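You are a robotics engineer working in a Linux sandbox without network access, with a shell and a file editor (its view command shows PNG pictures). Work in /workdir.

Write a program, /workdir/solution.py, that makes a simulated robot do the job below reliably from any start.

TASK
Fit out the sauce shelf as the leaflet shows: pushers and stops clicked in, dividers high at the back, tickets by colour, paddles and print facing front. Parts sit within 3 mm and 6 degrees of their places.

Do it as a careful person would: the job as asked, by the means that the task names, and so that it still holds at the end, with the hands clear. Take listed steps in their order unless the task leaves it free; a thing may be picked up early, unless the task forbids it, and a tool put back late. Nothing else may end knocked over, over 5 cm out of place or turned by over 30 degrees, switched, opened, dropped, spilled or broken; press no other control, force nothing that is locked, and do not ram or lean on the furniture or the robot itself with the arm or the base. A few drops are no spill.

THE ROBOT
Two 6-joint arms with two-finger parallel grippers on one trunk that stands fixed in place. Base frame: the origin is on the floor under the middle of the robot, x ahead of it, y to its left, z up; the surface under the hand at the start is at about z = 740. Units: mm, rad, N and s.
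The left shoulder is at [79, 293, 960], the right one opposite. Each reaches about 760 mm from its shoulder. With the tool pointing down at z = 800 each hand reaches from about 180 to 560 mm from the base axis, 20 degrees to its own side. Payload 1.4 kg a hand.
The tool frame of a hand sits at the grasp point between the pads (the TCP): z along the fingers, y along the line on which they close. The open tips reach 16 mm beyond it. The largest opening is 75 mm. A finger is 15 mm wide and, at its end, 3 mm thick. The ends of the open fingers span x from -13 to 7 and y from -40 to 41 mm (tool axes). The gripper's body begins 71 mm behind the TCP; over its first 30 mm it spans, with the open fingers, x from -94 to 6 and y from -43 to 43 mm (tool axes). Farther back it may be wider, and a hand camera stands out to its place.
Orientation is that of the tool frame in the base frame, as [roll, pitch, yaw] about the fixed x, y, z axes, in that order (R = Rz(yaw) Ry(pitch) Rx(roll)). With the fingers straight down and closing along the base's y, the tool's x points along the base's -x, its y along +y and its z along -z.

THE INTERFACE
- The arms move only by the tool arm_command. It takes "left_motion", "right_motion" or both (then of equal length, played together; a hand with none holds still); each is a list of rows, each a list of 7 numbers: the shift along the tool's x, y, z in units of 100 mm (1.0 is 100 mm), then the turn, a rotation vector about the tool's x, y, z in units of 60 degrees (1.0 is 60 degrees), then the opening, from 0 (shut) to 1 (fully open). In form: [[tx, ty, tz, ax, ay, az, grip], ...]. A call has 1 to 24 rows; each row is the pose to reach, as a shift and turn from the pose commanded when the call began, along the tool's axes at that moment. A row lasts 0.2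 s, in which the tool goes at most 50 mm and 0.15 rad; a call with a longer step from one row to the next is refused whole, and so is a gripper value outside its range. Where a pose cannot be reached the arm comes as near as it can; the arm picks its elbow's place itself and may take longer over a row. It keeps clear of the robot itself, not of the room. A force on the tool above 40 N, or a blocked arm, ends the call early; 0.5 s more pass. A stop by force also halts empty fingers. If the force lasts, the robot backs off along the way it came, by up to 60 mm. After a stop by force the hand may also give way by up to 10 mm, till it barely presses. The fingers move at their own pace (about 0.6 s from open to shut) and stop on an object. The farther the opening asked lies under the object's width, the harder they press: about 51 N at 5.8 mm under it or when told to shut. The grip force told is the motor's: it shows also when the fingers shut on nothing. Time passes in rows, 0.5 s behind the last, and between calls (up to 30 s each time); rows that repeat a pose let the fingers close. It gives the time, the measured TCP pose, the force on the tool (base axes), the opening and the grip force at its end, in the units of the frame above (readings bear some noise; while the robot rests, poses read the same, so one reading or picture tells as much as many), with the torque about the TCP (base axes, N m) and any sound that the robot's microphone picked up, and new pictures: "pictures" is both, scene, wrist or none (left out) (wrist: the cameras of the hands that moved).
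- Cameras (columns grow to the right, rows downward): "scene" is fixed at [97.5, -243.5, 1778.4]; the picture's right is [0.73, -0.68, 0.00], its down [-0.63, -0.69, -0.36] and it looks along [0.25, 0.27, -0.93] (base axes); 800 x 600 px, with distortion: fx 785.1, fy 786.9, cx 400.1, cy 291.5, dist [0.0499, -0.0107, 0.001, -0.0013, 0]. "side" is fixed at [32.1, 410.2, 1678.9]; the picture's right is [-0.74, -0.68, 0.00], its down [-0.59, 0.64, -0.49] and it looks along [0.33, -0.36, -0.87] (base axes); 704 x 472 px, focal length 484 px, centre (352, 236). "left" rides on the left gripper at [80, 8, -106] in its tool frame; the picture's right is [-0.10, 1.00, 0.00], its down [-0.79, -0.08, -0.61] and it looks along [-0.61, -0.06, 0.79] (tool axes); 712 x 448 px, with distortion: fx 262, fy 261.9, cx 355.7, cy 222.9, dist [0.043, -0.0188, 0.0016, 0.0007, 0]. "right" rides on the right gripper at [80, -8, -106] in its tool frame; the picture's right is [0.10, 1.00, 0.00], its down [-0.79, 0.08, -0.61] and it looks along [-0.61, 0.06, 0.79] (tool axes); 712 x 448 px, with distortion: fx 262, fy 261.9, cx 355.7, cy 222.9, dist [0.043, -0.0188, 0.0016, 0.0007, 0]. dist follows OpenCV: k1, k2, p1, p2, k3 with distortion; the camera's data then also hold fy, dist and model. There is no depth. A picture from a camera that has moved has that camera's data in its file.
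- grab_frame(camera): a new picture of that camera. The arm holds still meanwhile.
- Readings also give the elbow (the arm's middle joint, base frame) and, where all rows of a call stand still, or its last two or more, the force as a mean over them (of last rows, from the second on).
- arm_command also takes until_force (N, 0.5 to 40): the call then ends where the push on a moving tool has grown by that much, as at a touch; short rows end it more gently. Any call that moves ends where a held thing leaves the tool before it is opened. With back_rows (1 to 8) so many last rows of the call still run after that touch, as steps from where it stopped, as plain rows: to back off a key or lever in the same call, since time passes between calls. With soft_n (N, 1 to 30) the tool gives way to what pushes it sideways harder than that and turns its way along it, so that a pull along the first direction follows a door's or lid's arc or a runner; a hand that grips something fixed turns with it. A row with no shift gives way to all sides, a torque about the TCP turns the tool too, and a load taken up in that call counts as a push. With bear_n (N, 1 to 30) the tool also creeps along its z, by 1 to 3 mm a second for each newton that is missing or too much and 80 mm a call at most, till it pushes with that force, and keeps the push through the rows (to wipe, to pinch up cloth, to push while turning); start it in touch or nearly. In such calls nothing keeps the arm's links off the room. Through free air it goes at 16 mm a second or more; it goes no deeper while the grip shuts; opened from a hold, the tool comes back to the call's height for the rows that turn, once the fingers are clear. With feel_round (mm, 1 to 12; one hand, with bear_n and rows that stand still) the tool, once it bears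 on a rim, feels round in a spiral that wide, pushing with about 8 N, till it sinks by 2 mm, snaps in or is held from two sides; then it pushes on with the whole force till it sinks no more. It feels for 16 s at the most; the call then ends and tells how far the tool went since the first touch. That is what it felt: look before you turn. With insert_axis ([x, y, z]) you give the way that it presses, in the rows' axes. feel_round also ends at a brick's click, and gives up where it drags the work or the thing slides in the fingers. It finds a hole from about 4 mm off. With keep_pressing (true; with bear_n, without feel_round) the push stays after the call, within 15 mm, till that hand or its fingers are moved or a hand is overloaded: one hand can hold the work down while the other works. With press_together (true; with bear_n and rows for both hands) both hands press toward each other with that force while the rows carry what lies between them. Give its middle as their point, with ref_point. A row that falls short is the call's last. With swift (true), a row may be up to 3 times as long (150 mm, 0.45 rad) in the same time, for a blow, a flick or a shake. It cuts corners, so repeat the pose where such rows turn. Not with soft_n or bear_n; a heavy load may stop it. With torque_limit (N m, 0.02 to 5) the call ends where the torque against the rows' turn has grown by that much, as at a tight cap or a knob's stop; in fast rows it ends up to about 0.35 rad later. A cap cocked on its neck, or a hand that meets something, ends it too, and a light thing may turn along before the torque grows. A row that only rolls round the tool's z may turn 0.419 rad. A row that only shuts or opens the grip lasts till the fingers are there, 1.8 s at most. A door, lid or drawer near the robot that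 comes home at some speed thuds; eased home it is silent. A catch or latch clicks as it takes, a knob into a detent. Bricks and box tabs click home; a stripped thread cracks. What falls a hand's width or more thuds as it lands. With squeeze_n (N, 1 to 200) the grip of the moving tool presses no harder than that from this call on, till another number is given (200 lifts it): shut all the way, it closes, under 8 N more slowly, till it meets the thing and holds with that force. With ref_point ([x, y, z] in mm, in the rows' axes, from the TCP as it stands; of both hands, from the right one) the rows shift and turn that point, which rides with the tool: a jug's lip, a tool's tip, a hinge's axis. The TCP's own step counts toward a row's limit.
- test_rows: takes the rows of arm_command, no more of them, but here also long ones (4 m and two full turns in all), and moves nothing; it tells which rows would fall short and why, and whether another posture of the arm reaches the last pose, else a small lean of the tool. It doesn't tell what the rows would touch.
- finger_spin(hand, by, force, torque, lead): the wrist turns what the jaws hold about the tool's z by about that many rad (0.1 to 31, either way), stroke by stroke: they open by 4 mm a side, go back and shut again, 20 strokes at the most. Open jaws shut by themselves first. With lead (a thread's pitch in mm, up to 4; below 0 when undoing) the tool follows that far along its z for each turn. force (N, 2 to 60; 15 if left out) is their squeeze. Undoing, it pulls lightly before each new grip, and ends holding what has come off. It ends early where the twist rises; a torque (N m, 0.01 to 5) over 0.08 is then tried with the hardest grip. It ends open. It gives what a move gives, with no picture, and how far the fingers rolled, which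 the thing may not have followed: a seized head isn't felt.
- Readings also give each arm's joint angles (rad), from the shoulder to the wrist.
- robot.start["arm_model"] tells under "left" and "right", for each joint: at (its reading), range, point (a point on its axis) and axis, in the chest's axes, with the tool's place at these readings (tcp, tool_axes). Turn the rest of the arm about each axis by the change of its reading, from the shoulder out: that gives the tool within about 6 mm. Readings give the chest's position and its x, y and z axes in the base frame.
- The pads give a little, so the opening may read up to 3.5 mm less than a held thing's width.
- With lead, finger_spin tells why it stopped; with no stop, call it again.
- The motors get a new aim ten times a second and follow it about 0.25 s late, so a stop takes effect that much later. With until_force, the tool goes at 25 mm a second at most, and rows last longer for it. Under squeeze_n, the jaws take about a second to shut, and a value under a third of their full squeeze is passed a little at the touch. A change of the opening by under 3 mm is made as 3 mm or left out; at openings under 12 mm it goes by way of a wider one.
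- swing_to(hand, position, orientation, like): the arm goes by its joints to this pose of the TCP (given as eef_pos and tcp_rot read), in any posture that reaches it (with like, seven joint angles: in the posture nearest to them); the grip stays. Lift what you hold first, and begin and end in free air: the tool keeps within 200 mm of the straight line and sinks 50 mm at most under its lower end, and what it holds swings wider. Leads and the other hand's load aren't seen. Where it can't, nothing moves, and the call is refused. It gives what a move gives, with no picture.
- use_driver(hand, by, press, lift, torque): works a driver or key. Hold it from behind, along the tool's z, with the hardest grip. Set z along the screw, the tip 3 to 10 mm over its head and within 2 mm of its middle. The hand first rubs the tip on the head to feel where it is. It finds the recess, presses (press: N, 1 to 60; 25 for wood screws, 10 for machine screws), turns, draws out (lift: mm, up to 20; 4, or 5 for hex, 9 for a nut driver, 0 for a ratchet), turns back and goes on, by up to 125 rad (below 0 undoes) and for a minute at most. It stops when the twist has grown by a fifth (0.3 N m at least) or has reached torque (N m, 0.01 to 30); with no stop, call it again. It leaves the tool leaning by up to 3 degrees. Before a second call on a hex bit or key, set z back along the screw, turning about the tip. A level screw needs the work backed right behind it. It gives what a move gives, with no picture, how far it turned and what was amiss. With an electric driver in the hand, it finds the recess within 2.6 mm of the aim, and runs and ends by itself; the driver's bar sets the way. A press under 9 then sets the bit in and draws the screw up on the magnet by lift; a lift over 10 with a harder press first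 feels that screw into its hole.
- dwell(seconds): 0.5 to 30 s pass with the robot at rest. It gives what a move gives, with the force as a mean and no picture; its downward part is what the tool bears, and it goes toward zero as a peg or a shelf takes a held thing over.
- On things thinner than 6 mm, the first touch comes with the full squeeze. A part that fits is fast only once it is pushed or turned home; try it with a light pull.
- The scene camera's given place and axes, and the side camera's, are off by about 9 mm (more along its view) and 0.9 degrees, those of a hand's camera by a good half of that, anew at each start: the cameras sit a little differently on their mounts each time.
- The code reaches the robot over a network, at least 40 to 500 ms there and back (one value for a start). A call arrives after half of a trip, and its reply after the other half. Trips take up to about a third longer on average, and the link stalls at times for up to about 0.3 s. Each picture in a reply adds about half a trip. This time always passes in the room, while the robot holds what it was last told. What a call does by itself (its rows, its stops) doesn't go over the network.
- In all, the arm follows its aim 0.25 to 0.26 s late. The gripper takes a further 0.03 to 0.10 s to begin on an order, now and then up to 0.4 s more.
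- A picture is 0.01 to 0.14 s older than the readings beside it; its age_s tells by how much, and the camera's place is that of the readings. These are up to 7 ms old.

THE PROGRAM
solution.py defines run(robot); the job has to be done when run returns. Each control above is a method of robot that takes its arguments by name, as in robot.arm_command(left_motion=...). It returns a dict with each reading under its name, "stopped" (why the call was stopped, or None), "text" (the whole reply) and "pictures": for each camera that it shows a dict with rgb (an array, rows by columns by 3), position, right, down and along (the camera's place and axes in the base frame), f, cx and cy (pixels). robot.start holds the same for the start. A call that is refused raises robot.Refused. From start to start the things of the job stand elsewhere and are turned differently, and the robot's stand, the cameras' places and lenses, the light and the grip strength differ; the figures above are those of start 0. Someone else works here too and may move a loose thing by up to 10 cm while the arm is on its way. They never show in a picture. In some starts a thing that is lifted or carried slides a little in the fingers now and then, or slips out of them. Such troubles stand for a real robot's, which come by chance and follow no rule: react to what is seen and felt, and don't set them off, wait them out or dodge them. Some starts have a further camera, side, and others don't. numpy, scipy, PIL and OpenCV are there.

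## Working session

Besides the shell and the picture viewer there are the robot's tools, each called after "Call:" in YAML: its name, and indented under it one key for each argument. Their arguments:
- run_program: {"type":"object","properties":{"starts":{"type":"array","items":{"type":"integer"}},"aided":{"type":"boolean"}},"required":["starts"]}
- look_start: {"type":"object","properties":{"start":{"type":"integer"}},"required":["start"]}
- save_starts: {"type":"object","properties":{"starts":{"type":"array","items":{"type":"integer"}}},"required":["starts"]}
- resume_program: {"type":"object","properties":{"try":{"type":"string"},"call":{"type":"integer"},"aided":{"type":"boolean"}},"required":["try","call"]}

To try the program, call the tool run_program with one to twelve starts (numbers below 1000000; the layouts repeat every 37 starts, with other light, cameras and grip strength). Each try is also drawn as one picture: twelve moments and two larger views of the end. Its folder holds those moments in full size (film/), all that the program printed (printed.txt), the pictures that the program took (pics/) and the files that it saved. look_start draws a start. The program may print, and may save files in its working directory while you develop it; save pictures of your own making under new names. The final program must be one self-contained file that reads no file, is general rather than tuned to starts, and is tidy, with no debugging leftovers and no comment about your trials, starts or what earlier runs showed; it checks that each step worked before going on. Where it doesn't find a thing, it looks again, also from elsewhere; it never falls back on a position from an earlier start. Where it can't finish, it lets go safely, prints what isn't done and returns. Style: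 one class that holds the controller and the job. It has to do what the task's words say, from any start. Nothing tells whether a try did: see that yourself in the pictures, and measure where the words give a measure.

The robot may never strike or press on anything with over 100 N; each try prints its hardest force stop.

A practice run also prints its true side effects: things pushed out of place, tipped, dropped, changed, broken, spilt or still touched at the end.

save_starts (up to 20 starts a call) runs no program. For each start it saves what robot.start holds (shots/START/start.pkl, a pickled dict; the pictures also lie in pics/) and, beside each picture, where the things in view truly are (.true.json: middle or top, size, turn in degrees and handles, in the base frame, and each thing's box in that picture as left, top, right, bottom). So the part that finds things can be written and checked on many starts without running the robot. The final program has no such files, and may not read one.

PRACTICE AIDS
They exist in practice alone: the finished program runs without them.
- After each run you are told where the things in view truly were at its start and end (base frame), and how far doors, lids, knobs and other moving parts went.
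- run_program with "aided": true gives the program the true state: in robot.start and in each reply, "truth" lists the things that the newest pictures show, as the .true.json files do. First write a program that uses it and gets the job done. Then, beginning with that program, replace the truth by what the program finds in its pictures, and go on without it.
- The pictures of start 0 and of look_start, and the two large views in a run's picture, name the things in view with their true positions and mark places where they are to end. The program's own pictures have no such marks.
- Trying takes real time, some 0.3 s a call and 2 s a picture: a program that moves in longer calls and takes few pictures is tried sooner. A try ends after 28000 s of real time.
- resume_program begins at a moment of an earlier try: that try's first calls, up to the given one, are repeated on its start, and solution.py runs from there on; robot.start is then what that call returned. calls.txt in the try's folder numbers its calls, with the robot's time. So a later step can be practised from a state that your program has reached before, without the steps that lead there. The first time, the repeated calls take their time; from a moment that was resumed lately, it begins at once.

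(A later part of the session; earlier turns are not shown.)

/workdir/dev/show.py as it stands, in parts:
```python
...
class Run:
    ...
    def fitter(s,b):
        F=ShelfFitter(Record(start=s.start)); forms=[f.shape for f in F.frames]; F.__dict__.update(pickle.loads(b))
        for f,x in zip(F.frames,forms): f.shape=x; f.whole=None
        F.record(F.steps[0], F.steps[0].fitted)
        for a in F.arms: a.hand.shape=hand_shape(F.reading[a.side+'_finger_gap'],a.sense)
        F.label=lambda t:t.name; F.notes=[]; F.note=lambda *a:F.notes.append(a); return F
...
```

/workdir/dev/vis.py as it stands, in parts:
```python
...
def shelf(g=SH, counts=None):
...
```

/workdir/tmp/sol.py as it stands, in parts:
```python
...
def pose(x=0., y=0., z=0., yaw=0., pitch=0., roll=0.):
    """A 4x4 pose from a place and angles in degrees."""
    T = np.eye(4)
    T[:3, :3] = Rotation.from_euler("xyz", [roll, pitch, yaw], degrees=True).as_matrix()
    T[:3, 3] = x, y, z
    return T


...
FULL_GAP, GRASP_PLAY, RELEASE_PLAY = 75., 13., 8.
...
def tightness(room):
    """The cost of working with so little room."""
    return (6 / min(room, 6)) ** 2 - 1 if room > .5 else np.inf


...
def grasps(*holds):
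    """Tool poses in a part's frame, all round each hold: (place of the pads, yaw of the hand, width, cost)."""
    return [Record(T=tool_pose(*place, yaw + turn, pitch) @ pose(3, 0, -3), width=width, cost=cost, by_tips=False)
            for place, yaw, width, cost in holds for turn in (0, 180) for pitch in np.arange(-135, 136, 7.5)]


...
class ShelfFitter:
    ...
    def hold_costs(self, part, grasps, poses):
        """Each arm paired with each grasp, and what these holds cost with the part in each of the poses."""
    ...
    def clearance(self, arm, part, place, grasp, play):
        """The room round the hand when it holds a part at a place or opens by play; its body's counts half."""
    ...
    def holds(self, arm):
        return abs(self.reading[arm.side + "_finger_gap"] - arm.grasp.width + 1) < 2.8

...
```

```bash
cd /workdir && cat src/b_shapes.py
```

```text
# ---------------------------------------------------------------- shapes

TABLE_Z = 740.
COLOURS = dict(table=(80, 110, 95), white=(225, 220, 205), wood=(205, 165, 105), clear=(200, 200, 215),
               black=(40, 42, 50), steel=(150, 155, 170), slot=(70, 60, 45), blue=(30, 60, 140),
               red=(200, 45, 45), green=(50, 150, 60), yellow=(215, 185, 30), shade=(120, 90, 60),
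               label=(215, 215, 230), room=(190, 190, 190))
LANES = dict(yellow=-88, green=0, red=88)
DIVIDER_ROWS = (-132, -44, 44, 132)
PRINT = dict(ticket=([-2.5], range(-16, 17), range(27, 33)), header=([-5], range(-64, 65, 4), range(95, 106, 2)))
SHELF_REACH, SHELF_TRAVEL = 395., (-100., 36.)
MOST_MOVES, MOST_MISHAPS, MOST_REPEATS = 100, 16, 3
FULL_GAP, GRASP_PLAY, RELEASE_PLAY = 75., 13., 8.


def solid(corners, colour, radius=0., spacing=2.5):
    """A convex body: its bounding planes, and points along its edges, which may be rounded."""
    corners = np.array(corners, float)
    hull = ConvexHull(corners)
    planes = np.unique(hull.equations.round(6), axis=0)
    touches = np.abs(corners @ planes[:, :3].T + planes[:, 3]) < 1e-3
    edges = []
    for a, b in itertools.combinations(range(len(corners)), 2):
        faces, along = planes[touches[a] & touches[b], :3], corners[b] - corners[a]
        length = norm(along) - 2 * max(radius, .7)
        if len(faces) == 2 and length > 0:
            count = int(length / spacing) + 1
            points = corners[a] + along / 2 + np.outer((np.arange(count) + .5) / count - .5, unit(along) * length)
            edges.append(np.c_[points, np.tile([*unit(along), *faces.ravel(), radius], (count, 1))])
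    return Record(corners=corners, planes=planes, edges=edges, colour=np.array(COLOURS[colour], float),
                  volume=hull.volume, centre=corners.mean(0), size=norm(corners - corners.mean(0), axis=1).max(),
                  finish=(colour, radius, spacing))


def box(xs, ys, zs, colour, radius=0., spacing=2.5):
    return solid(list(itertools.product(xs, ys, zs)), colour, radius, spacing)


def span(middle, width):
    return middle - width / 2, middle + width / 2


def shape(traced, untraced=(), by_hue=False):
    """Joins solids to a shape. The edges of the traced ones are sought in pictures, by hue alone if told so."""
    edges = [(number, edge) for number, body in enumerate(traced) for edge in body.edges]
    table = np.vstack([np.c_[edge, np.tile([number, line], (len(edge), 1))]
                       for line, (number, edge) in enumerate(edges)])
    solids = [*traced, *untraced]
    middle = np.average([body.centre for body in solids], 0, [body.volume for body in solids])
    return Record(solids=solids, traced=traced, untraced=untraced, middle=middle, by_hue=by_hue, held=None, loose=None,
                  corners=np.vstack([body.corners for body in solids]), points=table[:, :3], along=table[:, 3:6],
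                  faces=table[:, 6:12].reshape(-1, 2, 3), radius=table[:, 12:13], owner=table[:, 13].astype(int),
                  line=table[:, 14].astype(int))


def joined(form, addition, T):
    """A shape with another one added to it at the pose T."""
    traced, untraced = ([solid(carry(T, body.corners), *body.finish) for body in bodies]
                        for bodies in (addition.traced, addition.untraced))
    return shape([*form.traced, *traced], [*form.untraced, *untraced])


def shelf_shape():
    """Like every part's frame, the shelf's has x toward the back, y to the left and its origin at the foot."""
    solids = [box((-115, 115), (-150, 150), (1.5, 10), "white", .7, 5),
              box((-115, -70), (-150, 150), (6, 22), "white", 0, 4),
              box((78, 115), (-150, 150), (6, 22), "white", 0, 4)]
    slots = [(x, y, 20.8, 5.8) for x in (-93, 93) for y in DIVIDER_ROWS] + [(101, y, 10.8, 10.8) for y in (-88, 88)]
    studs = []
    for colour, y in LANES.items():
        solids.append(box((-70, 78), span(y, 40.2), (10, 14), colour, 1.1, 4))
        studs.append(box(span(48, 14), span(y, 14), (12, 24), "steel", 1.5))
        slots += [(-79, y, 5.8, 60.8), (-106, y, 5.8, 56.8)]
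    return shape(solids + [box(span(x, a), span(y, b), (22, 22.02), "slot") for x, y, a, b in slots], studs)


def rack_shape(length, width):
    sides = span(0, length), span(0, width)
    return shape([box(*sides, (11.8, 12), "wood", 0, 4)], [box(*sides, (0, 11.8), "shade")])


def pusher_shape():
    coil = [(-1 + 12 * np.cos(a), y, 29 + 12 * np.sin(a)) for a in np.arange(10) * np.pi / 5 for y in (-11, 11)]
    return shape([box((-22, -17), (-26, 26), (0, 58), "black", 2, 1.5),
                  box((-19, 17), (-17, 17), (0, 16), "black", .3, 1.5),
                  box((-19, 12), (12, 17), (13, 44), "black", 2, 1.5),
                  box((-19, 12), (-17, -12), (13, 44), "black", 2, 1.5)], [solid(coil, "steel")])


def post(x, y, length, width, height, colour, radius):
    """An upright with a bevelled foot."""
    return solid([(a, b, z) for z, bevel in ((0, 3), (1.5, 0), (height, 0))
                  for a in span(x, length - bevel) for b in span(y, width - bevel)], colour, radius, 1.5)


def stop_shape():
    return shape([post(0, 0, 5, 60, 52, "clear", .8)])


def ticket_shape(colour):
    """In the hand, its top lies in the shade of the fingers, and its price box is traced instead."""
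    form = shape([post(0, 0, 5, 56, 36, colour, .8)], by_hue=True)
    price = box((-2.55, -2.5), span(0, 26.9), (14.4, 23.6), "label", 0, 1.2)
    top = box(span(0, 5), span(0, 56), (26, 36), colour)
    form.held = shape([post(0, 0, 5, 56, 28, colour, .8), price], [top], by_hue=True)
    return form


def divider_shape():
    profile = ((-104, 11), (104, 11), (104, 68), (53, 68), (-104, 40))
    return shape([solid([(x, y, z) for x, z in profile for y in (-2.5, 2.5)], "clear", 1)]
                 + [post(x, 0, 20, 5, 13, "clear", .7) for x in (-93, 93)])


def header_shape():
    """Lying in its own shade on the table, it is best told by its hue."""
    form = shape([box((-5, 5), (-100, 100), (79, 120), "blue", 2)]
                 + [post(0, y, 10, 10, 85, "blue", 1.2) for y in (-88, 88)])
    form.loose = shape(form.solids, by_hue=True)
    return form


@functools.lru_cache(maxsize=None)
def hand_shape(gap, sense):
    """The gripper in its tool frame: two fingers, each with a root and a toothed bar, and the body."""
    sections = ((14.5, -9.2, 0, 2.8), (-8, -27.6, .7, 5.8), (-49.5, -60.2, 2, 21.9))     # z, back, inner, outer
    fingers = [solid([(x, side * (gap / 2 + y), z) for z, back, *ys in piece for x in (back, 6.5) for y in ys],
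                     "black", 0, 1.5) for side in (-1, 1) for piece in (sections[:2], sections[1:])]
    rest = [box((-94, 6), (-43, 43), (-200, -71), "black")]
    for side, xs in ((sense, (-25, -10)), (-sense, (-78, -63))):
        rest += [box((-78, 0), side * np.add(gap / 2, (2, 25)), (-72, -49), "black"),
                 box(xs, side * np.add(gap / 2, (-42, 2)), (-72, -56), "black")]
    return shape(fingers, rest)


def ahead_of_robot(points):
    """How far points stay ahead of the robot's mounting plate and, above it, of the arms' bases."""
    return (points[:, 0] - np.interp(points[:, 2], (860, 875), (160, 140))).min()


def stances(form, step):
    """The poses in which a shape lies firmly on the plane z = 0, turned in steps of so many degrees."""
    poses = []
    for plane in np.unique(ConvexHull(form.corners).equations.round(6), axis=0):
        T = pose(pitch=np.degrees(np.arcsin(plane[0])), roll=np.degrees(np.arctan2(-plane[1], -plane[2])))
        corners = carry(T, form.corners - form.middle)
        height = -corners[:, 2].min()
        if -ConvexHull(corners[corners[:, 2] < .01 - height, :2]).equations[:, 2].max() > .3 * height:
            poses += [pose(z=height, yaw=yaw) @ T @ pose(*-form.middle) for yaw in range(0, 360, step)]
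    return poses


def filling(form, count, random):
    """Random points inside a shape."""
    points = random.uniform(form.corners.min(0), form.corners.max(0), (6 * count, 3))
    return np.array([point for point in points if distance(form.solids, point[None]) < 0][:count])


def entry(body, eye, rays, grow=0.):
    """Where the rays (eye + t * ray) enter a solid: t, or infinity for those that miss it."""
    room = -(body.planes[:, :3] @ eye + body.planes[:, 3] - grow)
    rate = rays @ body.planes[:, :3].T + 1e-12
    t = room / rate
    near, far = np.where(rate < 0, t, 0).max(1), np.where(rate > 0, t, np.inf).min(1)
    return np.where((near < far) & (far > 0), near, np.inf)


def cast(placed, eye, rays):
    """Depth and colour along rays through (shape, pose, growth) triples; the table lies behind them."""
    depth, colour = np.full(len(rays), np.inf), np.tile(np.array(COLOURS["table"], float), (len(rays), 1))
    for form, T, grow in placed:
        start, local = carry(inv(T), eye), rays @ T[:3, :3]
        heading = unit(local)
        for body in form.solids:
            to = body.centre - start
            near = np.flatnonzero(to @ to - (heading @ to) ** 2 < (body.size + 2 * abs(grow)) ** 2)
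            if len(near):
                t = entry(body, start, local[near], grow)
                first = t < depth[near]
                depth[near[first]], colour[near[first]] = t[first], body.colour
    return depth, colour


def distance(solids, points):
    """About how far the nearest of the points lies outside the solids."""
    return min((points @ body.planes[:, :3].T + body.planes[:, 3]).max(1).min() for body in solids)


def separation(solids, form, T):
    """About how far a shape at the pose T is from the solids."""
    return min(distance(solids, carry(T, np.vstack([form.points[::2], form.corners]))),
               distance(form.solids, carry(inv(T), np.vstack([body.corners for body in solids]))))


def tightness(room):
    """The cost of working with so little room."""
    return (6 / min(room, 6)) ** 2 - 1 if room > .5 else np.inf


# ---------------------------------------------------------------- pictures

def project(view, points):
    """Pixels of points that are given in the camera's frame."""
    xy = points[..., :2] / np.maximum(points[..., 2:], 1e-3)
    r2 = np.minimum((xy ** 2).sum(-1, keepdims=True), 3.2)
    k1, k2, p1, p2 = view.dist[:4]
    bent = xy * (1 + k1 * r2 + k2 * r2 ** 2 + 2 * np.clip(xy, -2, 2) @ [[p2], [p1]]) + r2 * [p2, p1]
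    return np.clip(bent * view.focal + view.centre, -9999, 9999)


def in_frame(view, pixels):
    return ((pixels > 4) & (pixels < np.array(view.image.shape[1::-1]) - 5)).all(-1)


def sample(image, pixels):
    return cv2.remap(image, pixels.astype(np.float32), None, cv2.INTER_LINEAR, borderMode=cv2.BORDER_REPLICATE)


def trace(view, rim, T):
    """An outline's pixels and outward normals, and how a step of its pose moves it along them."""
    pixels = project(view, carry(T, rim.points))
    slope = np.stack([project(view, carry(T, rim.points + .01 * e)) - pixels for e in np.eye(3)], 2) / .01
    normals = unit(np.einsum("nij,nj->ni", slope, rim.along)) @ [[0, 1], [-1, 0]]
    normals *= np.sign(np.einsum("ni,nij,nj->n", normals, slope, rim.outward))[:, None]
    rate = np.einsum("ni,nij->nj", normals, slope)
    grain = np.maximum(1, norm(rate, axis=1, keepdims=True) / 3)        # very near edges count in coarser pixels
    return pixels, normals * grain, np.c_[rate, np.cross(rim.points, rate)] / grain


def seek_edges(view, rim, pixels, normals, reach):
    """Offset and strength of the expected change of colour along each normal."""
    steps = np.arange(-reach - 1.5, reach + 1.51, .5)
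    lines = pixels[:, None] + normals[:, None] * steps[:, None]
    aside = (normals @ [[0, 1], [-1, 0]])[:, None]
    profile = np.einsum("nsc,nc->ns", sum(sample(view.image, lines + k * aside) for k in (-1, 0, 1)) / 3, rim.contrast)
    fall, steps = (profile[:, :-4] - profile[:, 4:]) / 2, steps[3:-3]
    fall[rim.faint] = np.maximum(fall, -.6 * fall)[rim.faint]
    peaks = np.where((fall[:, 1:-1] >= fall[:, :-2]) & (fall[:, 1:-1] > fall[:, 2:]), fall[:, 1:-1], 0).clip(0)
    rows, best = np.arange(len(pixels)), (np.sqrt(peaks) * np.exp(-.5 * (steps / reach) ** 2)).argmax(1)
    a, b, c = (fall[rows, best + k] for k in range(3))
    return steps[best] + np.clip((a - c) / np.minimum(a - 2 * b + c, -1e-6), -1, 1) / 4, peaks[rows, best]


def tone(colour):
    """Colours on a scale on which hue counts more than brightness."""
    colour = np.log(colour + 25, dtype=np.float32)
    return colour - .65 * colour.mean(-1, keepdims=True)


def likeness(ground, model, mask):
    """The correlation of a masked model with a picture at every shift."""
    mask = mask / mask.sum()
    model = model - np.tensordot(mask, model, 2)

    def mean(image, weights):
        return cv2.matchTemplate(np.ascontiguousarray(image), weights, cv2.TM_CCORR)

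    variance = mean((ground ** 2).sum(2), mask) - sum(mean(ground[..., c], mask) ** 2 for c in range(3))
    power = np.tensordot(mask, model ** 2, 2).sum()
    return mean(ground, model * mask[..., None]) / np.sqrt((variance.clip(0) + .15 * power) * power)


def distinct(matches, thing, shift, turn):
    """Drops each (score, pose) that lies within shift and turn of a better one."""
    kept = []
    for score, T in matches:
        if all(norm(carry(T - U, thing.shape.middle)) > shift or norm(pose_step(inv(U) @ T)[3:]) > turn
               for _, U in kept):
            kept.append((score, T))
        if len(kept) == 8:
            break
    return kept


# ---------------------------------------------------------------- how the parts are held and seated

def grasps(*holds):
    """Tool poses in a part's frame, all round each hold: (place of the pads, yaw of the hand, width, cost)."""
    return [Record(T=tool_pose(*place, yaw + turn, pitch) @ pose(3, 0, -3), width=width, cost=cost, by_tips=False)
            for place, yaw, width, cost in holds for turn in (0, 180) for pitch in np.arange(-135, 136, 7.5)]


def nips(facing, *holds):
    """Tool poses that come at a plate's faces and take its edges by the fingertips: (place, spin, width) each."""
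    return [Record(T=pose(*place, facing + side, 90) @ pose(yaw=spin + turn, z=-abs(tilt) / 8)
                   @ pose(pitch=tilt) @ pose(1.4, 0, -14.5), width=width, cost=abs(tilt) / 10, by_tips=True)
            for place, spin, width in holds for side in (0, 180) for turn in (0, 180) for tilt in range(-36, 37, 12)]


KINDS = dict(
    pusher=Record(depth=10, clicks=True, feet=[(0, -15, 0), (0, 15, 0)], wiggle=.7, nips=[],
                  grasps=grasps(((4, 0, 36), 0, 34, 0), ((-19.5, 0, 48), 0, 52, 1),
                                ((-5, 12, 33), 90, 34, 6), ((-5, -12, 33), 90, 34, 6))),
    stop=Record(depth=12, clicks=True, feet=[(0, -30, 0), (0, 30, 0)], wiggle=.7,
                grasps=grasps(((0, 0, 42), 0, 60, 0)),
                nips=nips(0, ((0, 0, 12), 0, 60), *(((0, y, 26), 90, 52) for y in (-16, 0, 16)))),
    ticket=Record(depth=12, clicks=False, feet=[(0, -28, 0), (0, 28, 0)], wiggle=.7,
                  grasps=grasps(((-2, 0, 33), 0, 56, 0)),
                  nips=nips(0, ((0, 0, 7), 0, 56), *(((0, y, 18), 90, 36) for y in (-14, 0, 14)))),
    divider=Record(depth=11, clicks=False, feet=[(-93, 0, 0), (93, 0, 0)], wiggle=1.1,
                   grasps=grasps(((10, 0, 50), 0, 5, 0), ((38, 0, 57), 0, 5, .3), ((-35, 0, 42), 0, 5, .6),
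                                 ((15, 0, 56), 0, 5, 1)),
                   nips=nips(90, *(((x, 0, (low + high) / 2), 90, high - low) for x, low, high in (
                       (-93, 0, 43.2), (-70, 11, 47.3), (-45, 11, 51.8), (10, 11, 61.6), (68, 11, 68))))),
    header=Record(depth=12, clicks=False, feet=[(0, -88, 0), (0, 88, 0)], wiggle=1.1,
                  grasps=grasps(*(((0, y, 108), 90, 10, abs(y) / 50) for y in range(-75, 76, 25))),
                  nips=nips(0, *(((0, y, 99.5), 90, 41) for y in (-50, 0, 50)))))


def in_seat(part):
    """The covariance of the pose of a part in its seat, where it may stand high or lean about its feet."""
    hinge = np.r_[0, 0, 0, unit(np.array(KINDS[part.name].feet[1]))]
    return spread(.4, .4, 1.5, .8, .8, .4) + np.outer(hinge, hinge) * np.radians(3) ** 2
```

```bash
cd /workdir && cat dev/resume.py && cat dev/build.py && cat dev/x6.py && cat dev/x1.py && ls dev tmp/keep && ls runs | tail -30
```

```text
"""resume.py RUN CALL -> tmp/resume.py"""
import sys,pickle,glob,zlib,base64
d=pickle.load(open(sorted(glob.glob(f'/workdir/runs/{sys.argv[1]}*'))[0]+'/log.pkl','rb'))
if len(sys.argv)<3: print([(m[0],*m[1]) for m in d['marks']]); sys.exit()
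m=[m for m in d['marks'] if m[0]==int(sys.argv[2])][-1]
open('/workdir/tmp/resume.py','w').write('RESUME = %r\n'%base64.b64encode(zlib.compress(pickle.dumps((d['start'],m[0],m[2])))))
"""build.py [final | tail.py ...] -> solution.py ; always writes tmp/sol.py (importable, with DEV lines)"""
import sys,glob,re
body=''.join(open(f).read() for f in sorted(glob.glob('/workdir/src/[a-z]_*.py')))
open('/workdir/tmp/sol.py','w').write(body)
if sys.argv[1:]==['final']:
    open('/workdir/solution.py','w').write(''.join(l for l in body.splitlines(True) if '# DEV' not in l))
elif sys.argv[1:]:
    open('/workdir/solution.py','w').write(body+''.join(open(f).read() if f.endswith('.py') else f+'\n' for f in ['/workdir/dev/wrap.py']+sys.argv[1:]))

def main(F):
    for thing in F.holders: F.attempt(F.find, thing)

def main(F): F.work()
dev:
base.py
big.py
bigplan.py
bigwhy.py
build.py
cam.py
dims.py
drops.py
dry.py
e1.py
e2.py
e3.py
e4.py
e5.py
e6.py
ed.py
ev
faces.py
fallen.py
kin.py
lg
mont.py
noplan.py
pics.py
prior.py
replay.py
replay_slid.py
resume.py
seats.py
show.py
sits.py
state.py
tries.py
vis.py
wig.py
wrap.py
x1.py
x2.py
x3.py
x4.py
x5.py
x6.py
zoom.py

tmp/keep:
060_start3706
053_start494
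054_start508
054_start509
054_start510
054_start511
054_start512
054_start513
054_start514
054_start515
054_start516
054_start517
054_start532
054_start533
055_start532
056_start3704
056_start3706
056_start3716
056_start3717
056_start3718
056_start3719
056_start3720
056_start3721
056_start3722
056_start3723
056_start3724
056_start3725
057_start3721
058_start3721
059_start3721
060_start3706
```

```bash
cd /workdir && cat src/a_geometry.py && cat src/c_filter.py
```

```text
"""Fits out the sauce shelf in the leaflet's order: pushers, stops, dividers, tickets, header.

One Kalman filter holds the errors of both arms, the cameras' mounts and the pose of every thing.
Each picture refines it by fitting the things' outlines to the edges seen.  Lengths are in mm.
"""
import functools
import itertools
from types import SimpleNamespace as Record

import cv2
import numpy as np
from numpy.linalg import inv, norm
from scipy.spatial import ConvexHull
from scipy.spatial.transform import Rotation


# ---------------------------------------------------------------- poses

def pose(x=0., y=0., z=0., yaw=0., pitch=0., roll=0.):
    """A 4x4 pose from a place and angles in degrees."""
    T = np.eye(4)
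    T[:3, :3] = Rotation.from_euler("xyz", [roll, pitch, yaw], degrees=True).as_matrix()
    T[:3, 3] = x, y, z
    return T


def tool_pose(x, y, z, yaw=0., pitch=0.):
    """A hand that points down and, by pitch, ahead; its camera is behind it."""
    return pose(x, y, z, yaw, 180 - pitch)


def step_pose(step):
    """The pose that a small step (a shift and a rotation vector, made together) leads to."""
    turn = np.array(step[3:], float)
    T = np.eye(4)
    T[:3, :3] = cv2.Rodrigues(turn)[0]
    T[:3, 3] = cv2.Rodrigues(turn / 2)[0] @ step[:3]
    return T


def pose_step(T):
    turn = Rotation.from_matrix(T[:3, :3]).as_rotvec()
    return np.r_[T[:3, 3] @ cv2.Rodrigues(turn / 2)[0], turn]


def adjoint(T):
    """Turns a small step in the frame T into the same step in T's parent frame."""
    A = np.zeros((6, 6))
    A[:3, :3] = A[3:, 3:] = T[:3, :3]
    A[:3, 3:] = np.cross(T[:3, 3], T[:3, :3].T).T
    return A


def carry(T, points):
    return np.asarray(points, float) @ T[:3, :3].T + T[:3, 3]


def unit(v):
    return v / (norm(v, axis=-1, keepdims=True) + 1e-9)


def spread(x, y, z, roll, pitch, yaw):
    """The covariance of a pose from its deviations in mm and degrees."""
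    return np.diag(np.r_[x, y, z, np.radians([roll, pitch, yaw])] ** 2)


def seen_from(T, cov):
    """A covariance of steps in a frame, as one of steps in the frame T that lies in it."""
    return adjoint(inv(T)) @ cov @ adjoint(inv(T)).T


def on_table(T, shift, turn):
    """The covariance of the pose T of a thing that may have slid and turned on a level surface."""
    return seen_from(pose(*-T[:3, 3]) @ T, spread(shift, shift, .05, .02, .02, turn))


def in_hand(T, shift, turn):
    """The covariance of the pose T of a thing that may have slid and turned between the pads."""
    return seen_from(T, spread(shift, .1, shift, .1, turn, .1))


# ---------------------------------------------------------------- arm kinematics

STIFFNESS = np.array([80., 80., 80., 10., 10., 10.])       # of the joints' servos, N m / rad
FRICTION = np.array([4.5, 15., 11., 10., 6., 6.]) / 1000   # how far from its aim a joint can stick, rad
TRAIL = np.array([2.5, 14., 8., 6., 6., 5.]) / 1000       # how far behind its aim it comes to rest, rad
LINK_MASSES = (0., 1.4, .9, .45, .4, .7)                   # kg
JOINT_AXES = np.eye(3)[[2, 1, 1, 1, 0, 2]]


def arm_chain(model, chest):
    """Link lengths and joint ranges of an arm, with all angles zero when it points straight up."""
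    moving = [i for i, axis in enumerate(model["axis"]) if norm(axis) > .5]
    points, axes, at, ranges = (np.array(model[key])[moving] for key in ("point", "axis", "at", "range"))
    tool = pose(*np.add(model["tcp"], chest))
    tool[:3, :3] = Rotation.from_matrix(np.transpose(model["tool_axes"])).as_matrix()
    points = points + chest
    wrist = points[5] + axes[5] * ((points[4] - points[5]) @ axes[5])
    links = np.zeros((6, 3))
    links[0, 0] = norm((points[1] - points[0])[:2])
    links[1:4, 2] = norm(np.diff([*points[1:4], wrist], axis=0), axis=1)
    links[5] = (tool[:3, 3] - wrist) @ tool[:3, :3]
    chain = Record(origin=np.r_[points[0, :2], points[1, 2]], links=links)
    q = joint_angles(chain, tool)
    sense = np.sign((forward(chain, q)[1][3:].T * axes).sum(1))
    chain.low, chain.high = np.sort(q[:, None] + sense[:, None] * (ranges - at[:, None])).T
    chain.low[2] = max(chain.low[2], .1)
    return chain


def forward(chain, q):
    """The tool's pose, the joints' twists (6x6) and the torques that gravity puts on the joints."""
    T, origins, axes = pose(*chain.origin), [chain.origin], []
    for axis, angle, link in zip(JOINT_AXES, q, chain.links):
        axes.append(T[:3, :3] @ axis)
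        T[:3, :3] = T[:3, :3] @ cv2.Rodrigues(axis * angle)[0]
        T[:3, 3] += T[:3, :3] @ link
        origins.append(T[:3, 3].copy())
    origins = np.array(origins)
    twists = np.c_[np.cross(origins[:6], axes), axes].T
    weights = np.outer(LINK_MASSES, [0, 0, -9.81e-3])
    loads = np.c_[weights, np.cross((origins[:6] + origins[1:]) / 2, weights)]
    return T, twists, np.tril(loads @ twists).sum(0)


def joint_angles(chain, T, straightest=1.):
    """The joint angles, elbow up, for one tool pose or many; out of reach the elbow is nearly straight."""
    R = T[..., :3, :3]
    x, y, z = np.moveaxis(T[..., :3, 3] - R @ chain.links[5] - chain.origin, -1, 0)
    upper, fore, last = chain.links[1:4, 2]
    swing = np.arctan2(y, x)
    cos, sin = np.cos(swing)[..., None], np.sin(swing)[..., None]
    ahead, aside, up = cos * R[..., 0, :] + sin * R[..., 1, :], cos * R[..., 1, :] - sin * R[..., 0, :], R[..., 2, :]
    lean = np.arctan2(ahead[..., 2], up[..., 2]) % (2 * np.pi)
    hinge = np.cos(lean)[..., None] * ahead - np.sin(lean)[..., None] * up
    out, rise = np.hypot(x, y) - chain.links[0, 0] - last * np.sin(lean), z - last * np.cos(lean)
    elbow = np.arccos(np.clip((out ** 2 + rise ** 2 - upper ** 2 - fore ** 2) / (2 * upper * fore), -1, straightest))
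    shoulder = np.arctan2(out, rise) - np.arctan2(fore * np.sin(elbow), upper + fore * np.cos(elbow))
    return np.stack([swing, shoulder, elbow, lean - shoulder - elbow, -np.arcsin(np.clip(aside[..., 2], -1, 1)),
                     np.arctan2(-hinge[..., 1], hinge[..., 0])], -1)


class ShelfFitter:
    """The controller and the job."""

    def __init__(self, robot):
        self.robot, self.reading = robot, robot.start
        self.cov = np.zeros((0, 0))
        self.frames, self.drawn, self.inspected, self.mishaps = [], 0., False, 0
        self.table, self.step, self.move = np.zeros((1, 3)), None, None
        self.random = np.random.default_rng(0)
        self.left, self.right = self.arms = [self.new_arm("left", 1), self.new_arm("right", -1)]
        self.cameras = {name: self.new_frame(name, T=self.camera_pose(picture), cov=spread(10, 10, 15, 1, 1, 1))
                        for name, picture in robot.start["pictures"].items() if name in ("scene", "side")}
        self.shelf = self.new_frame("shelf", shelf_shape())
        self.small_rack = self.new_frame("rack", rack_shape(156.8, 184.8))
        self.long_rack = self.new_frame("rack", rack_shape(230.4, 210.4))
        self.pushers = [self.new_frame("pusher", pusher_shape()) for _ in LANES]
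        self.stops = [self.new_part("stop", stop_shape(), self.small_rack, pose(x, 48)) for x in (-60, 0, 60)]
        self.tickets = [self.new_part("ticket", ticket_shape(colour), self.small_rack, pose(x, -48))
                        for x, colour in ((0, "red"), (60, "green"), (-60, "yellow"))]
        self.dividers = [self.new_part("divider", divider_shape(), self.long_rack, pose(0, y, 1))
                         for y in (-84, -42, 0, 42)]
        self.header = self.new_part("header", header_shape(), self.long_rack, pose(0, 88, yaw=90))
        self.holders = [self.shelf, self.small_rack, self.long_rack]
        self.parts = [*self.pushers, *self.stops, *self.dividers, *self.tickets, self.header]
        lanes = LANES["red"], LANES["green"], LANES["yellow"]
        self.steps = [Record(parts=parts, goal=goal, fitted=None, faulty=False, repeats=0) for parts, goal in (
            *((self.pushers, pose(48, y, 14)) for y in lanes),
            *((self.stops, pose(-79, y, 10)) for y in lanes),
            *((self.dividers, pose(0, y, 11)) for y in DIVIDER_ROWS),
            *(([ticket], pose(-106, y, 10)) for ticket, y in zip(self.tickets, lanes)),
            ([self.header], pose(101, 0, 10)))]

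    # ------------------------------------------------------------ the filter

    def new_states(self, cov):
        first = len(self.cov)
        self.cov = np.pad(self.cov, (0, len(cov)))
        self.cov[first:, first:] = cov
        return slice(first, len(self.cov))

    def new_frame(self, name, form=None, parent=None, T=None, cov=np.zeros((6, 6))):
        """Something with an uncertain pose T in its parent's frame; T is None until it has been found."""
        self.frames.append(Record(states=self.new_states(cov), name=name, shape=form, whole=None, parent=parent, T=T,
                                  last=None, arm=None, doubted=False, clicked=False, shunned=[]))
        return self.frames[-1]

    def new_part(self, name, form, rack, T):
        return self.new_frame(name, form, rack, T, spread(.4, .4, .2, 1, 1, .5))

    def new_arm(self, side, sense):
        """An arm's joints are each off by an offset, a flex under load, some play and a rest that drifts."""
        arm = Record(side=side, sense=sense, load=None, calibrated=False, gap=FULL_GAP,
                     chain=arm_chain(self.reading["arm_model"][side], self.reading["chest position"]),
                     errors=np.zeros((4, 6)), bias=np.zeros(6), drift=np.array([1.2, 1.2, 1.2, 2.5, 2.5, 3]) / 1000)
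        arm.errors[1:3] = np.array([[1, 1, 1, 12, 12, 12], [2, .5, .5, 1, 2, 2]]) / 1000
        deviations = np.r_[20, 20, 20, 60, 60, 60, .5, .5, .5, 6, 6, 6, 1, 1, 1, 2, 2, 2, arm.drift * 1000] / 1000
        arm.states = self.new_states(np.diag(deviations ** 2))
        arm.q = arm.aim = joint_angles(arm.chain, self.read_pose(arm))
        arm.base = self.new_frame("base", T=pose(*arm.chain.origin), cov=spread(4, 4, 6, .6, .6, .1))
        arm.hand = self.new_frame("hand", hand_shape(arm.gap, sense), arm.base, np.eye(4))
        arm.hand.arm = arm
        mount = inv(self.read_pose(arm)) @ self.camera_pose(self.reading["pictures"][side])
        arm.camera = self.new_frame(side, None, arm.hand, mount, spread(4, 4, 6, .5, .5, .5))
        arm.housing = box(*mount[:3, 3:] + [(-18, 22), (-22, 22), (-25, 15)], "black")
        return arm

    def read_pose(self, arm):
        roll, pitch, yaw = np.degrees(self.reading[arm.side + "_tcp_rot"])
        return pose(*self.reading[arm.side + "_eef_pos"], yaw, pitch, roll)

    @staticmethod
    def camera_pose(picture):
        T = pose(*picture["position"])
        T[:3, :3] = Rotation.from_matrix(np.transpose([picture[k] for k in ("right", "down", "along")])).as_matrix()
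        return T

    @staticmethod
    def causes(arm, q, lead):
        """What each of a joint's four errors is multiplied by, at q with the aim ahead of it by lead."""
        torque = forward(arm.chain, q)[2] - STIFFNESS * lead
        return np.array([np.ones(6), torque, np.clip(torque / STIFFNESS / FRICTION, -1, 1), np.ones(6)])

    def linearise(self, frame):
        """A frame's pose in the room, and the step that an error of each state would give it."""
        if frame is None:
            return np.eye(4), np.zeros((6, len(self.cov)))
        T, slope = self.linearise(frame.parent)
        if frame.arm:
            arm = frame.arm
            causes = self.causes(arm, arm.q, arm.aim - arm.bias - arm.q)
            tool, twists, _ = forward(arm.chain, arm.q + (causes * arm.errors).sum(0))
            T = T @ pose(*-arm.chain.origin)
            slope[:, arm.states] = np.tile(adjoint(T) @ twists, 4) * causes.ravel()
            T = T @ tool
        T = T @ frame.T
        slope[:, frame.states] = adjoint(T)
        return T, slope

    def relation(self, frame, other):
        """A frame's pose in another's, and its slope by the states, as steps in the frame itself."""
        (T, slope), (U, other_slope) = self.linearise(frame), self.linearise(other)
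        return inv(U) @ T, adjoint(inv(T)) @ (slope - other_slope)

    def where(self, frame, other=None):
        if other is None and not frame.arm:
            return self.where(frame.parent) @ frame.T if frame.parent else frame.T
        return self.relation(frame, other)[0]

    def correct(self, slope, weight, pull, noise):
        """Takes in a measured step, given by its information matrix and vector and by further noise."""
        gain = self.cov @ slope.T @ inv(np.eye(6) + weight @ (slope @ self.cov @ slope.T + noise))
        change = gain @ pull
        self.cov -= gain @ weight @ slope @ self.cov
        self.cov = (self.cov + self.cov.T) / 2
        for arm in self.arms:
            arm.errors += change[arm.states].reshape(4, 6)
        for frame in self.frames:
            if frame.T is not None:
                frame.T = frame.T @ step_pose(change[frame.states])

    def loosen(self, frame, cov):
        self.cov[frame.states, frame.states] += cov

    def put(self, frame, parent, T, cov=np.zeros((6, 6))):
        """Forgets what was known of a frame and sets it anew."""
        frame.parent, frame.T = parent, T
        self.cov[frame.states] = self.cov[:, frame.states] = 0
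        self.loosen(frame, cov)

    def hand_to(self, frame, parent, cov):
        """From now on the frame rides on another parent."""
        frame.T, slope = self.relation(frame, parent)
        frame.parent = parent
        change = np.eye(len(self.cov))
        change[frame.states] = slope
        self.cov = change @ self.cov @ change.T
        self.loosen(frame, cov)

    def take_reading(self, reading):
        self.reading = reading
        for arm in self.arms:
            if arm.load and "snap" in str(reading.get("heard")):
                arm.load.clicked = True
            q = joint_angles(arm.chain, self.read_pose(arm))
            keep = np.exp(-np.abs(q - arm.q) / .3 - norm(q - arm.q) / 1.5 - .01)
            rest = np.arange(arm.states.stop - 6, arm.states.stop)
            self.cov[rest] *= keep[:, None]
            self.cov[:, rest] *= keep
            self.cov[rest, rest] += (1 - keep ** 2) * arm.drift ** 2
            arm.errors[3] *= keep
            arm.q = q

    def known(self, frame):
        return frame is None or frame.T is not None and self.known(frame.parent)

    def held(self, thing):
        return any(arm.load is thing for arm in self.arms)

    def fitted(self):
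        return [step.fitted for step in self.steps if step.fitted]

    def things(self):
        return [frame for frame in self.frames if frame.shape and not frame.arm and self.known(frame)]
```

```bash
cd /workdir && cat dev/wrap.py && cat dev/state.py && cat dev/ed.py && python dev/resume.py 054_start516 && python dev/resume.py 054_start510
```

```text
# ======================================================= dev wrapper
import pickle, time, traceback, os
np.set_printoptions(precision=2, suppress=True, linewidth=200)
def deg(v): return np.r_[v[:3], np.degrees(v[3:])]
class Spy:
    def __init__(s, robot): s.robot = robot; s.start = robot.start; s.Refused = robot.Refused; s.n = 0; s.last = robot.start; s.rt = 0
    def __getattr__(s, k):
        def call(**kw):
            s.n += 1; t = time.time(); s.last = getattr(s.robot, k)(**kw); s.rt += time.time() - t; return s.last
        return call
class Dev(ShelfFitter):
    log = []; lines = []; marks = []
    def say(s, *a): s.lines.append('[%d] ' % s.robot.n + ' '.join(('%.2f' % x if isinstance(x, float) else str(x)) for x in a))
    def label(s, t): return t.name + str([f is t for f in s.frames if f.name == t.name].index(True))
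    def state(s):
        d = {k: v for k, v in s.__dict__.items() if k != 'robot'}; d['reading'] = {k: v for k, v in s.reading.items() if k != 'pictures'}
        forms = [f.shape for f in s.frames]
        for f in s.frames: f.shape = None
        whole, s.shelf.whole = s.shelf.whole, None
        b = pickle.dumps(d); s.shelf.whole = whole
        for f, x in zip(s.frames, forms): f.shape = x
        return b
    def snap(s, camera):
        v = super().snap(camera); v.n = s.robot.n; p = s.robot.last['pictures'][camera.name]
        import zlib
        s.log.append(('snap', v.n, camera.name, {k: x for k, x in p.items() if k != 'rgb'}, zlib.compress(s.state(), 1))); return v
    def note(s, kind, *a):
        if kind == 'fit':
            view, thing, T, cov, fit, blur = a; found = fit.share >= .7
            s.say('  fit', s.label(thing), 'OK ' if found else 'BAD', 'sh %.2f n %d blur %.1f chi %.0f' % (fit.share, fit.count, blur, fit.step @ inv(cov) @ fit.step), deg(fit.step))
            if fit.count: s.log.append(('fit', view.n, s.label(thing), T @ step_pose(fit.step), fit.rim.points.astype(np.float32), fit.good, found))
        elif kind == 'try': a[3] > .55 and s.say('   try', s.label(a[0]), a[1][:3, 3], a[1][2, :3], float(a[2]), float(a[3]))
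        elif kind == 'mark':
            s.say('MARK', *a); s.marks.append((s.robot.n, a, s.state()))
        else: s.say(kind, *a)
def restore(F, b):
    forms = [f.shape for f in F.frames]; F.__dict__.update(pickle.loads(b))
    for f, x in zip(F.frames, forms): f.shape = x; f.whole = None
    F.record(F.steps[0], F.steps[0].fitted)
RESUME = None
def run(robot):
    t0 = time.time(); spy = Spy(robot)
    if RESUME:
        import base64, zlib
        start, n, b = pickle.loads(zlib.decompress(base64.b64decode(RESUME))); now = spy.start; spy.start = start
        F = Dev(spy); restore(F, b); spy.n = n
    else: F = Dev(spy)
    try: main(F)
    except Exception: F.say(traceback.format_exc()); print(traceback.format_exc()[-1500:])
    print('calls', spy.n, 'robot t', F.reading['t'], 'real %.0f in calls %.0f' % (time.time() - t0, spy.rt))
    st = dict(spy.start); st['pictures'] = {c: {k: x for k, x in p.items() if k != 'rgb'} for c, p in st['pictures'].items()}
    pickle.dump(dict(start=st, log=F.log, marks=F.marks), open('log.pkl', 'wb')); open('log.txt', 'w').write('\n'.join(F.lines) + '\n')
"""state.py RUN CALL : where things were believed to be at the last mark/snap up to CALL"""
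from show import *
R=Run(sys.argv[1])
for n in map(int,sys.argv[2:]):
    c=[(m[0]+.5,m[2]) for m in R.marks if m[0]<=n]+[(k,zlib.decompress(e[4])) for k,e in R.snaps.items() if k<=n]
    k,b=max(c,key=lambda x:x[0]); F=R.fitter(b); print('at',k)
    for t in F.things():
        if t.parent in (None,F.shelf) or t.parent.arm:
            T=F.where(t); c=(t.shape.corners.min(0)+t.shape.corners.max(0))/2
            print(' ',t.name,t.parent and t.parent.name,carry(T,c).round(1),Rotation.from_matrix(T[:3,:3]).as_euler('zyx',degrees=True).round(0),'F' if t in F.fitted else '')
def sub(f,a,b):
    import glob
    p=glob.glob('/workdir/src/'+f+'*.py')[0]; s=open(p).read(); assert s.count(a)>=1,(f,a); open(p,'w').write(s.replace(a,b))
def cut(f,a,b,new):
    import glob
    p=glob.glob('/workdir/src/'+f+'*.py')[0]; s=open(p).read(); i=s.index(a); j=s.index(b,i) if b else len(s); open(p,'w').write(s[:i]+new+s[j:])
[(0, 0), (100, 0), (131, 1), (165, 2), (197, 3), (229, 4), (258, 5), (294, 6), (337, 7), (380, 8), (417, 9), (455, 10), (487, 11), (527, 12), (561, 13), (604, 14), (613, 14), (639, 14), (647, 14)]
[(0, 0), (103, 0), (141, 0), (178, 1), (206, 1), (236, 2), (261, 2), (296, 3), (339, 4), (371, 5), (403, 5), (435, 6), (477, 7), (521, 8), (563, 9), (603, 10), (638, 11), (673, 12), (708, 13), (748, 14), (758, 14), (794, 14), (802, 14)]
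```

```bash
cd /workdir && export OMP_NUM_THREADS=1 && sed -n 1,40p dev/show.py && cat > tmp/p1.py <<'E'
import sys; sys.path.insert(0,'dev')
from show import *
for run,call in (('054_start516',647),('054_start510',802)):
    R=Run(run); b=[m for m in R.marks if m[0]==call][-1][2]; F=R.fitter(b)
    print(run,F.shelf.T[:3,3])
    part=F.header
    for lean in (0,6,-6):
      place=F.shelf.T@pose(101,0,10,pitch=lean)
      for z in (55,60,65,70):
        gs=grasps(((0,88,z),0,10,0),((0,-88,z),0,10,0))
        holds,(costs,)=F.hold_costs(part,gs,place[None])
        out=[]
        for h in np.flatnonzero(np.isfinite(costs)):
            arm,g=holds[h]; c=F.clearance(arm,part,place,g,GRASP_PLAY)
            if c>.5: out.append((round(costs[h]+tightness(c),1),arm.side,round(c,1),g.T[:3,3].round(),g.T[:3,2].round(2),g.T[:3,0].round(1)))
        out.sort(key=lambda o:o[0]); print(lean,z,len(out),out[:1])
E
python dev/build.py; python tmp/p1.py
```

```text
import sys; sys.path[:0]=['/workdir/tmp','/workdir/dev']
from sol import *
np.set_printoptions(precision=2,suppress=True,linewidth=200)
def overlay(view,items,s=2,crop=None,label=''):
    """items: (T camera-frame, rim, good)"""
    im=cv2.resize(view.image[:,:,::-1],None,fx=s,fy=s,interpolation=cv2.INTER_CUBIC).clip(0,255).astype(np.uint8); U=[]
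    for T,rim,good in items:
        uv=project(view,carry(T,rim.points)); U.append(uv)
        for k,u in enumerate((uv+.5)*s-.5): cv2.circle(im,(int(u[0]*8),int(u[1]*8)),7,(255,255,0) if good is None else (0,255,0) if good[k] else (255,0,255),-1,cv2.LINE_AA,3)
    if crop:
        c=(U[0].min(0)+U[0].max(0))/2*s; im=cv2.getRectSubPix(im,crop,(int(c[0])+.5,int(c[1])+.5))
    if view.camera.name in('left','right'): im=im[::-1,::-1].copy()
    cv2.putText(im,label,(3,14),0,.5,(0,0,0),3); cv2.putText(im,label,(3,14),0,.5,(0,255,255),1)
    return im
def sheet(ims,cols,name='/workdir/tmp/a.png'):
    h=max(i.shape[0] for i in ims); w=max(i.shape[1] for i in ims)
    ims=[np.pad(i,((0,h-i.shape[0]),(0,w-i.shape[1]),(0,0))) for i in ims]; ims+= [ims[0]*0]*(-len(ims)%cols)
    cv2.imwrite(name,np.vstack([np.hstack(ims[i:i+cols]) for i in range(0,len(ims),cols)]))
def pusher_T(t):
    T=pose(yaw=t['yaw']+90,pitch=-90 if t['tilt'] else 0); return pose(*t['centre'])@T@pose(2.5,0,-29)
def deg(v): return np.r_[v[:3],np.degrees(v[3:])]
import pickle,glob,zlib,os
class Run:
    def __init__(s,name):
        s.dir=sorted(glob.glob(f'/workdir/runs/{name}*'))[0]; d=pickle.load(open(s.dir+'/log.pkl','rb')); s.start=d['start']; s.log=d['log']; s.marks=d['marks']
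        s.snaps={e[1]:e for e in s.log if e[0]=='snap'}
        files=[f for f in sorted(glob.glob(s.dir+'/pics/*.png'),key=lambda f:int(os.path.basename(f).split('_')[0])) if not os.path.basename(f).startswith('000')]
        s.files=dict(zip(s.snaps,files[-len(s.snaps):]))
    def fitter(s,b):
        F=ShelfFitter(Record(start=s.start)); forms=[f.shape for f in F.frames]; F.__dict__.update(pickle.loads(b))
        for f,x in zip(F.frames,forms): f.shape=x; f.whole=None
        F.record(F.steps[0], F.steps[0].fitted)
        for a in F.arms: a.hand.shape=hand_shape(F.reading[a.side+'_finger_gap'],a.sense)
        F.label=lambda t:t.name; F.notes=[]; F.note=lambda *a:F.notes.append(a); return F
    def at(s,n):
        e=s.snaps[n]; F=s.fitter(zlib.decompress(e[4])); cam=[f for f in F.frames if f.name==e[2]][0]
        return F,F.view_of(cam,dict(e[3],rgb=cv2.imread(s.files[n])[:,:,::-1]))
    def show(s,n,scale=1,crop=None,first=None):
        F,v=s.at(n); fits=[e for e in s.log if e[0]=='fit' and e[1]==n]; fits=list({e[2]:e for e in fits}.values())
        if first: fits.sort(key=lambda e:not e[2].startswith(first))
054_start516 [506.3   65.65 740.18]
0 55 0 []
0 60 0 []
0 65 0 []
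0 70 0 []
6 55 0 []
6 60 0 []
6 65 0 []
6 70 0 []
-6 55 0 []
-6 60 0 []
-6 65 0 []
-6 70 0 []
054_start510 [550.38   8.35 740.06]
0 55 0 []
0 60 0 []
0 65 0 []
0 70 0 []
6 55 0 []
6 60 0 []
6 65 0 []
6 70 0 []
-6 55 0 []
-6 60 0 []
-6 65 0 []
-6 70 0 []
```

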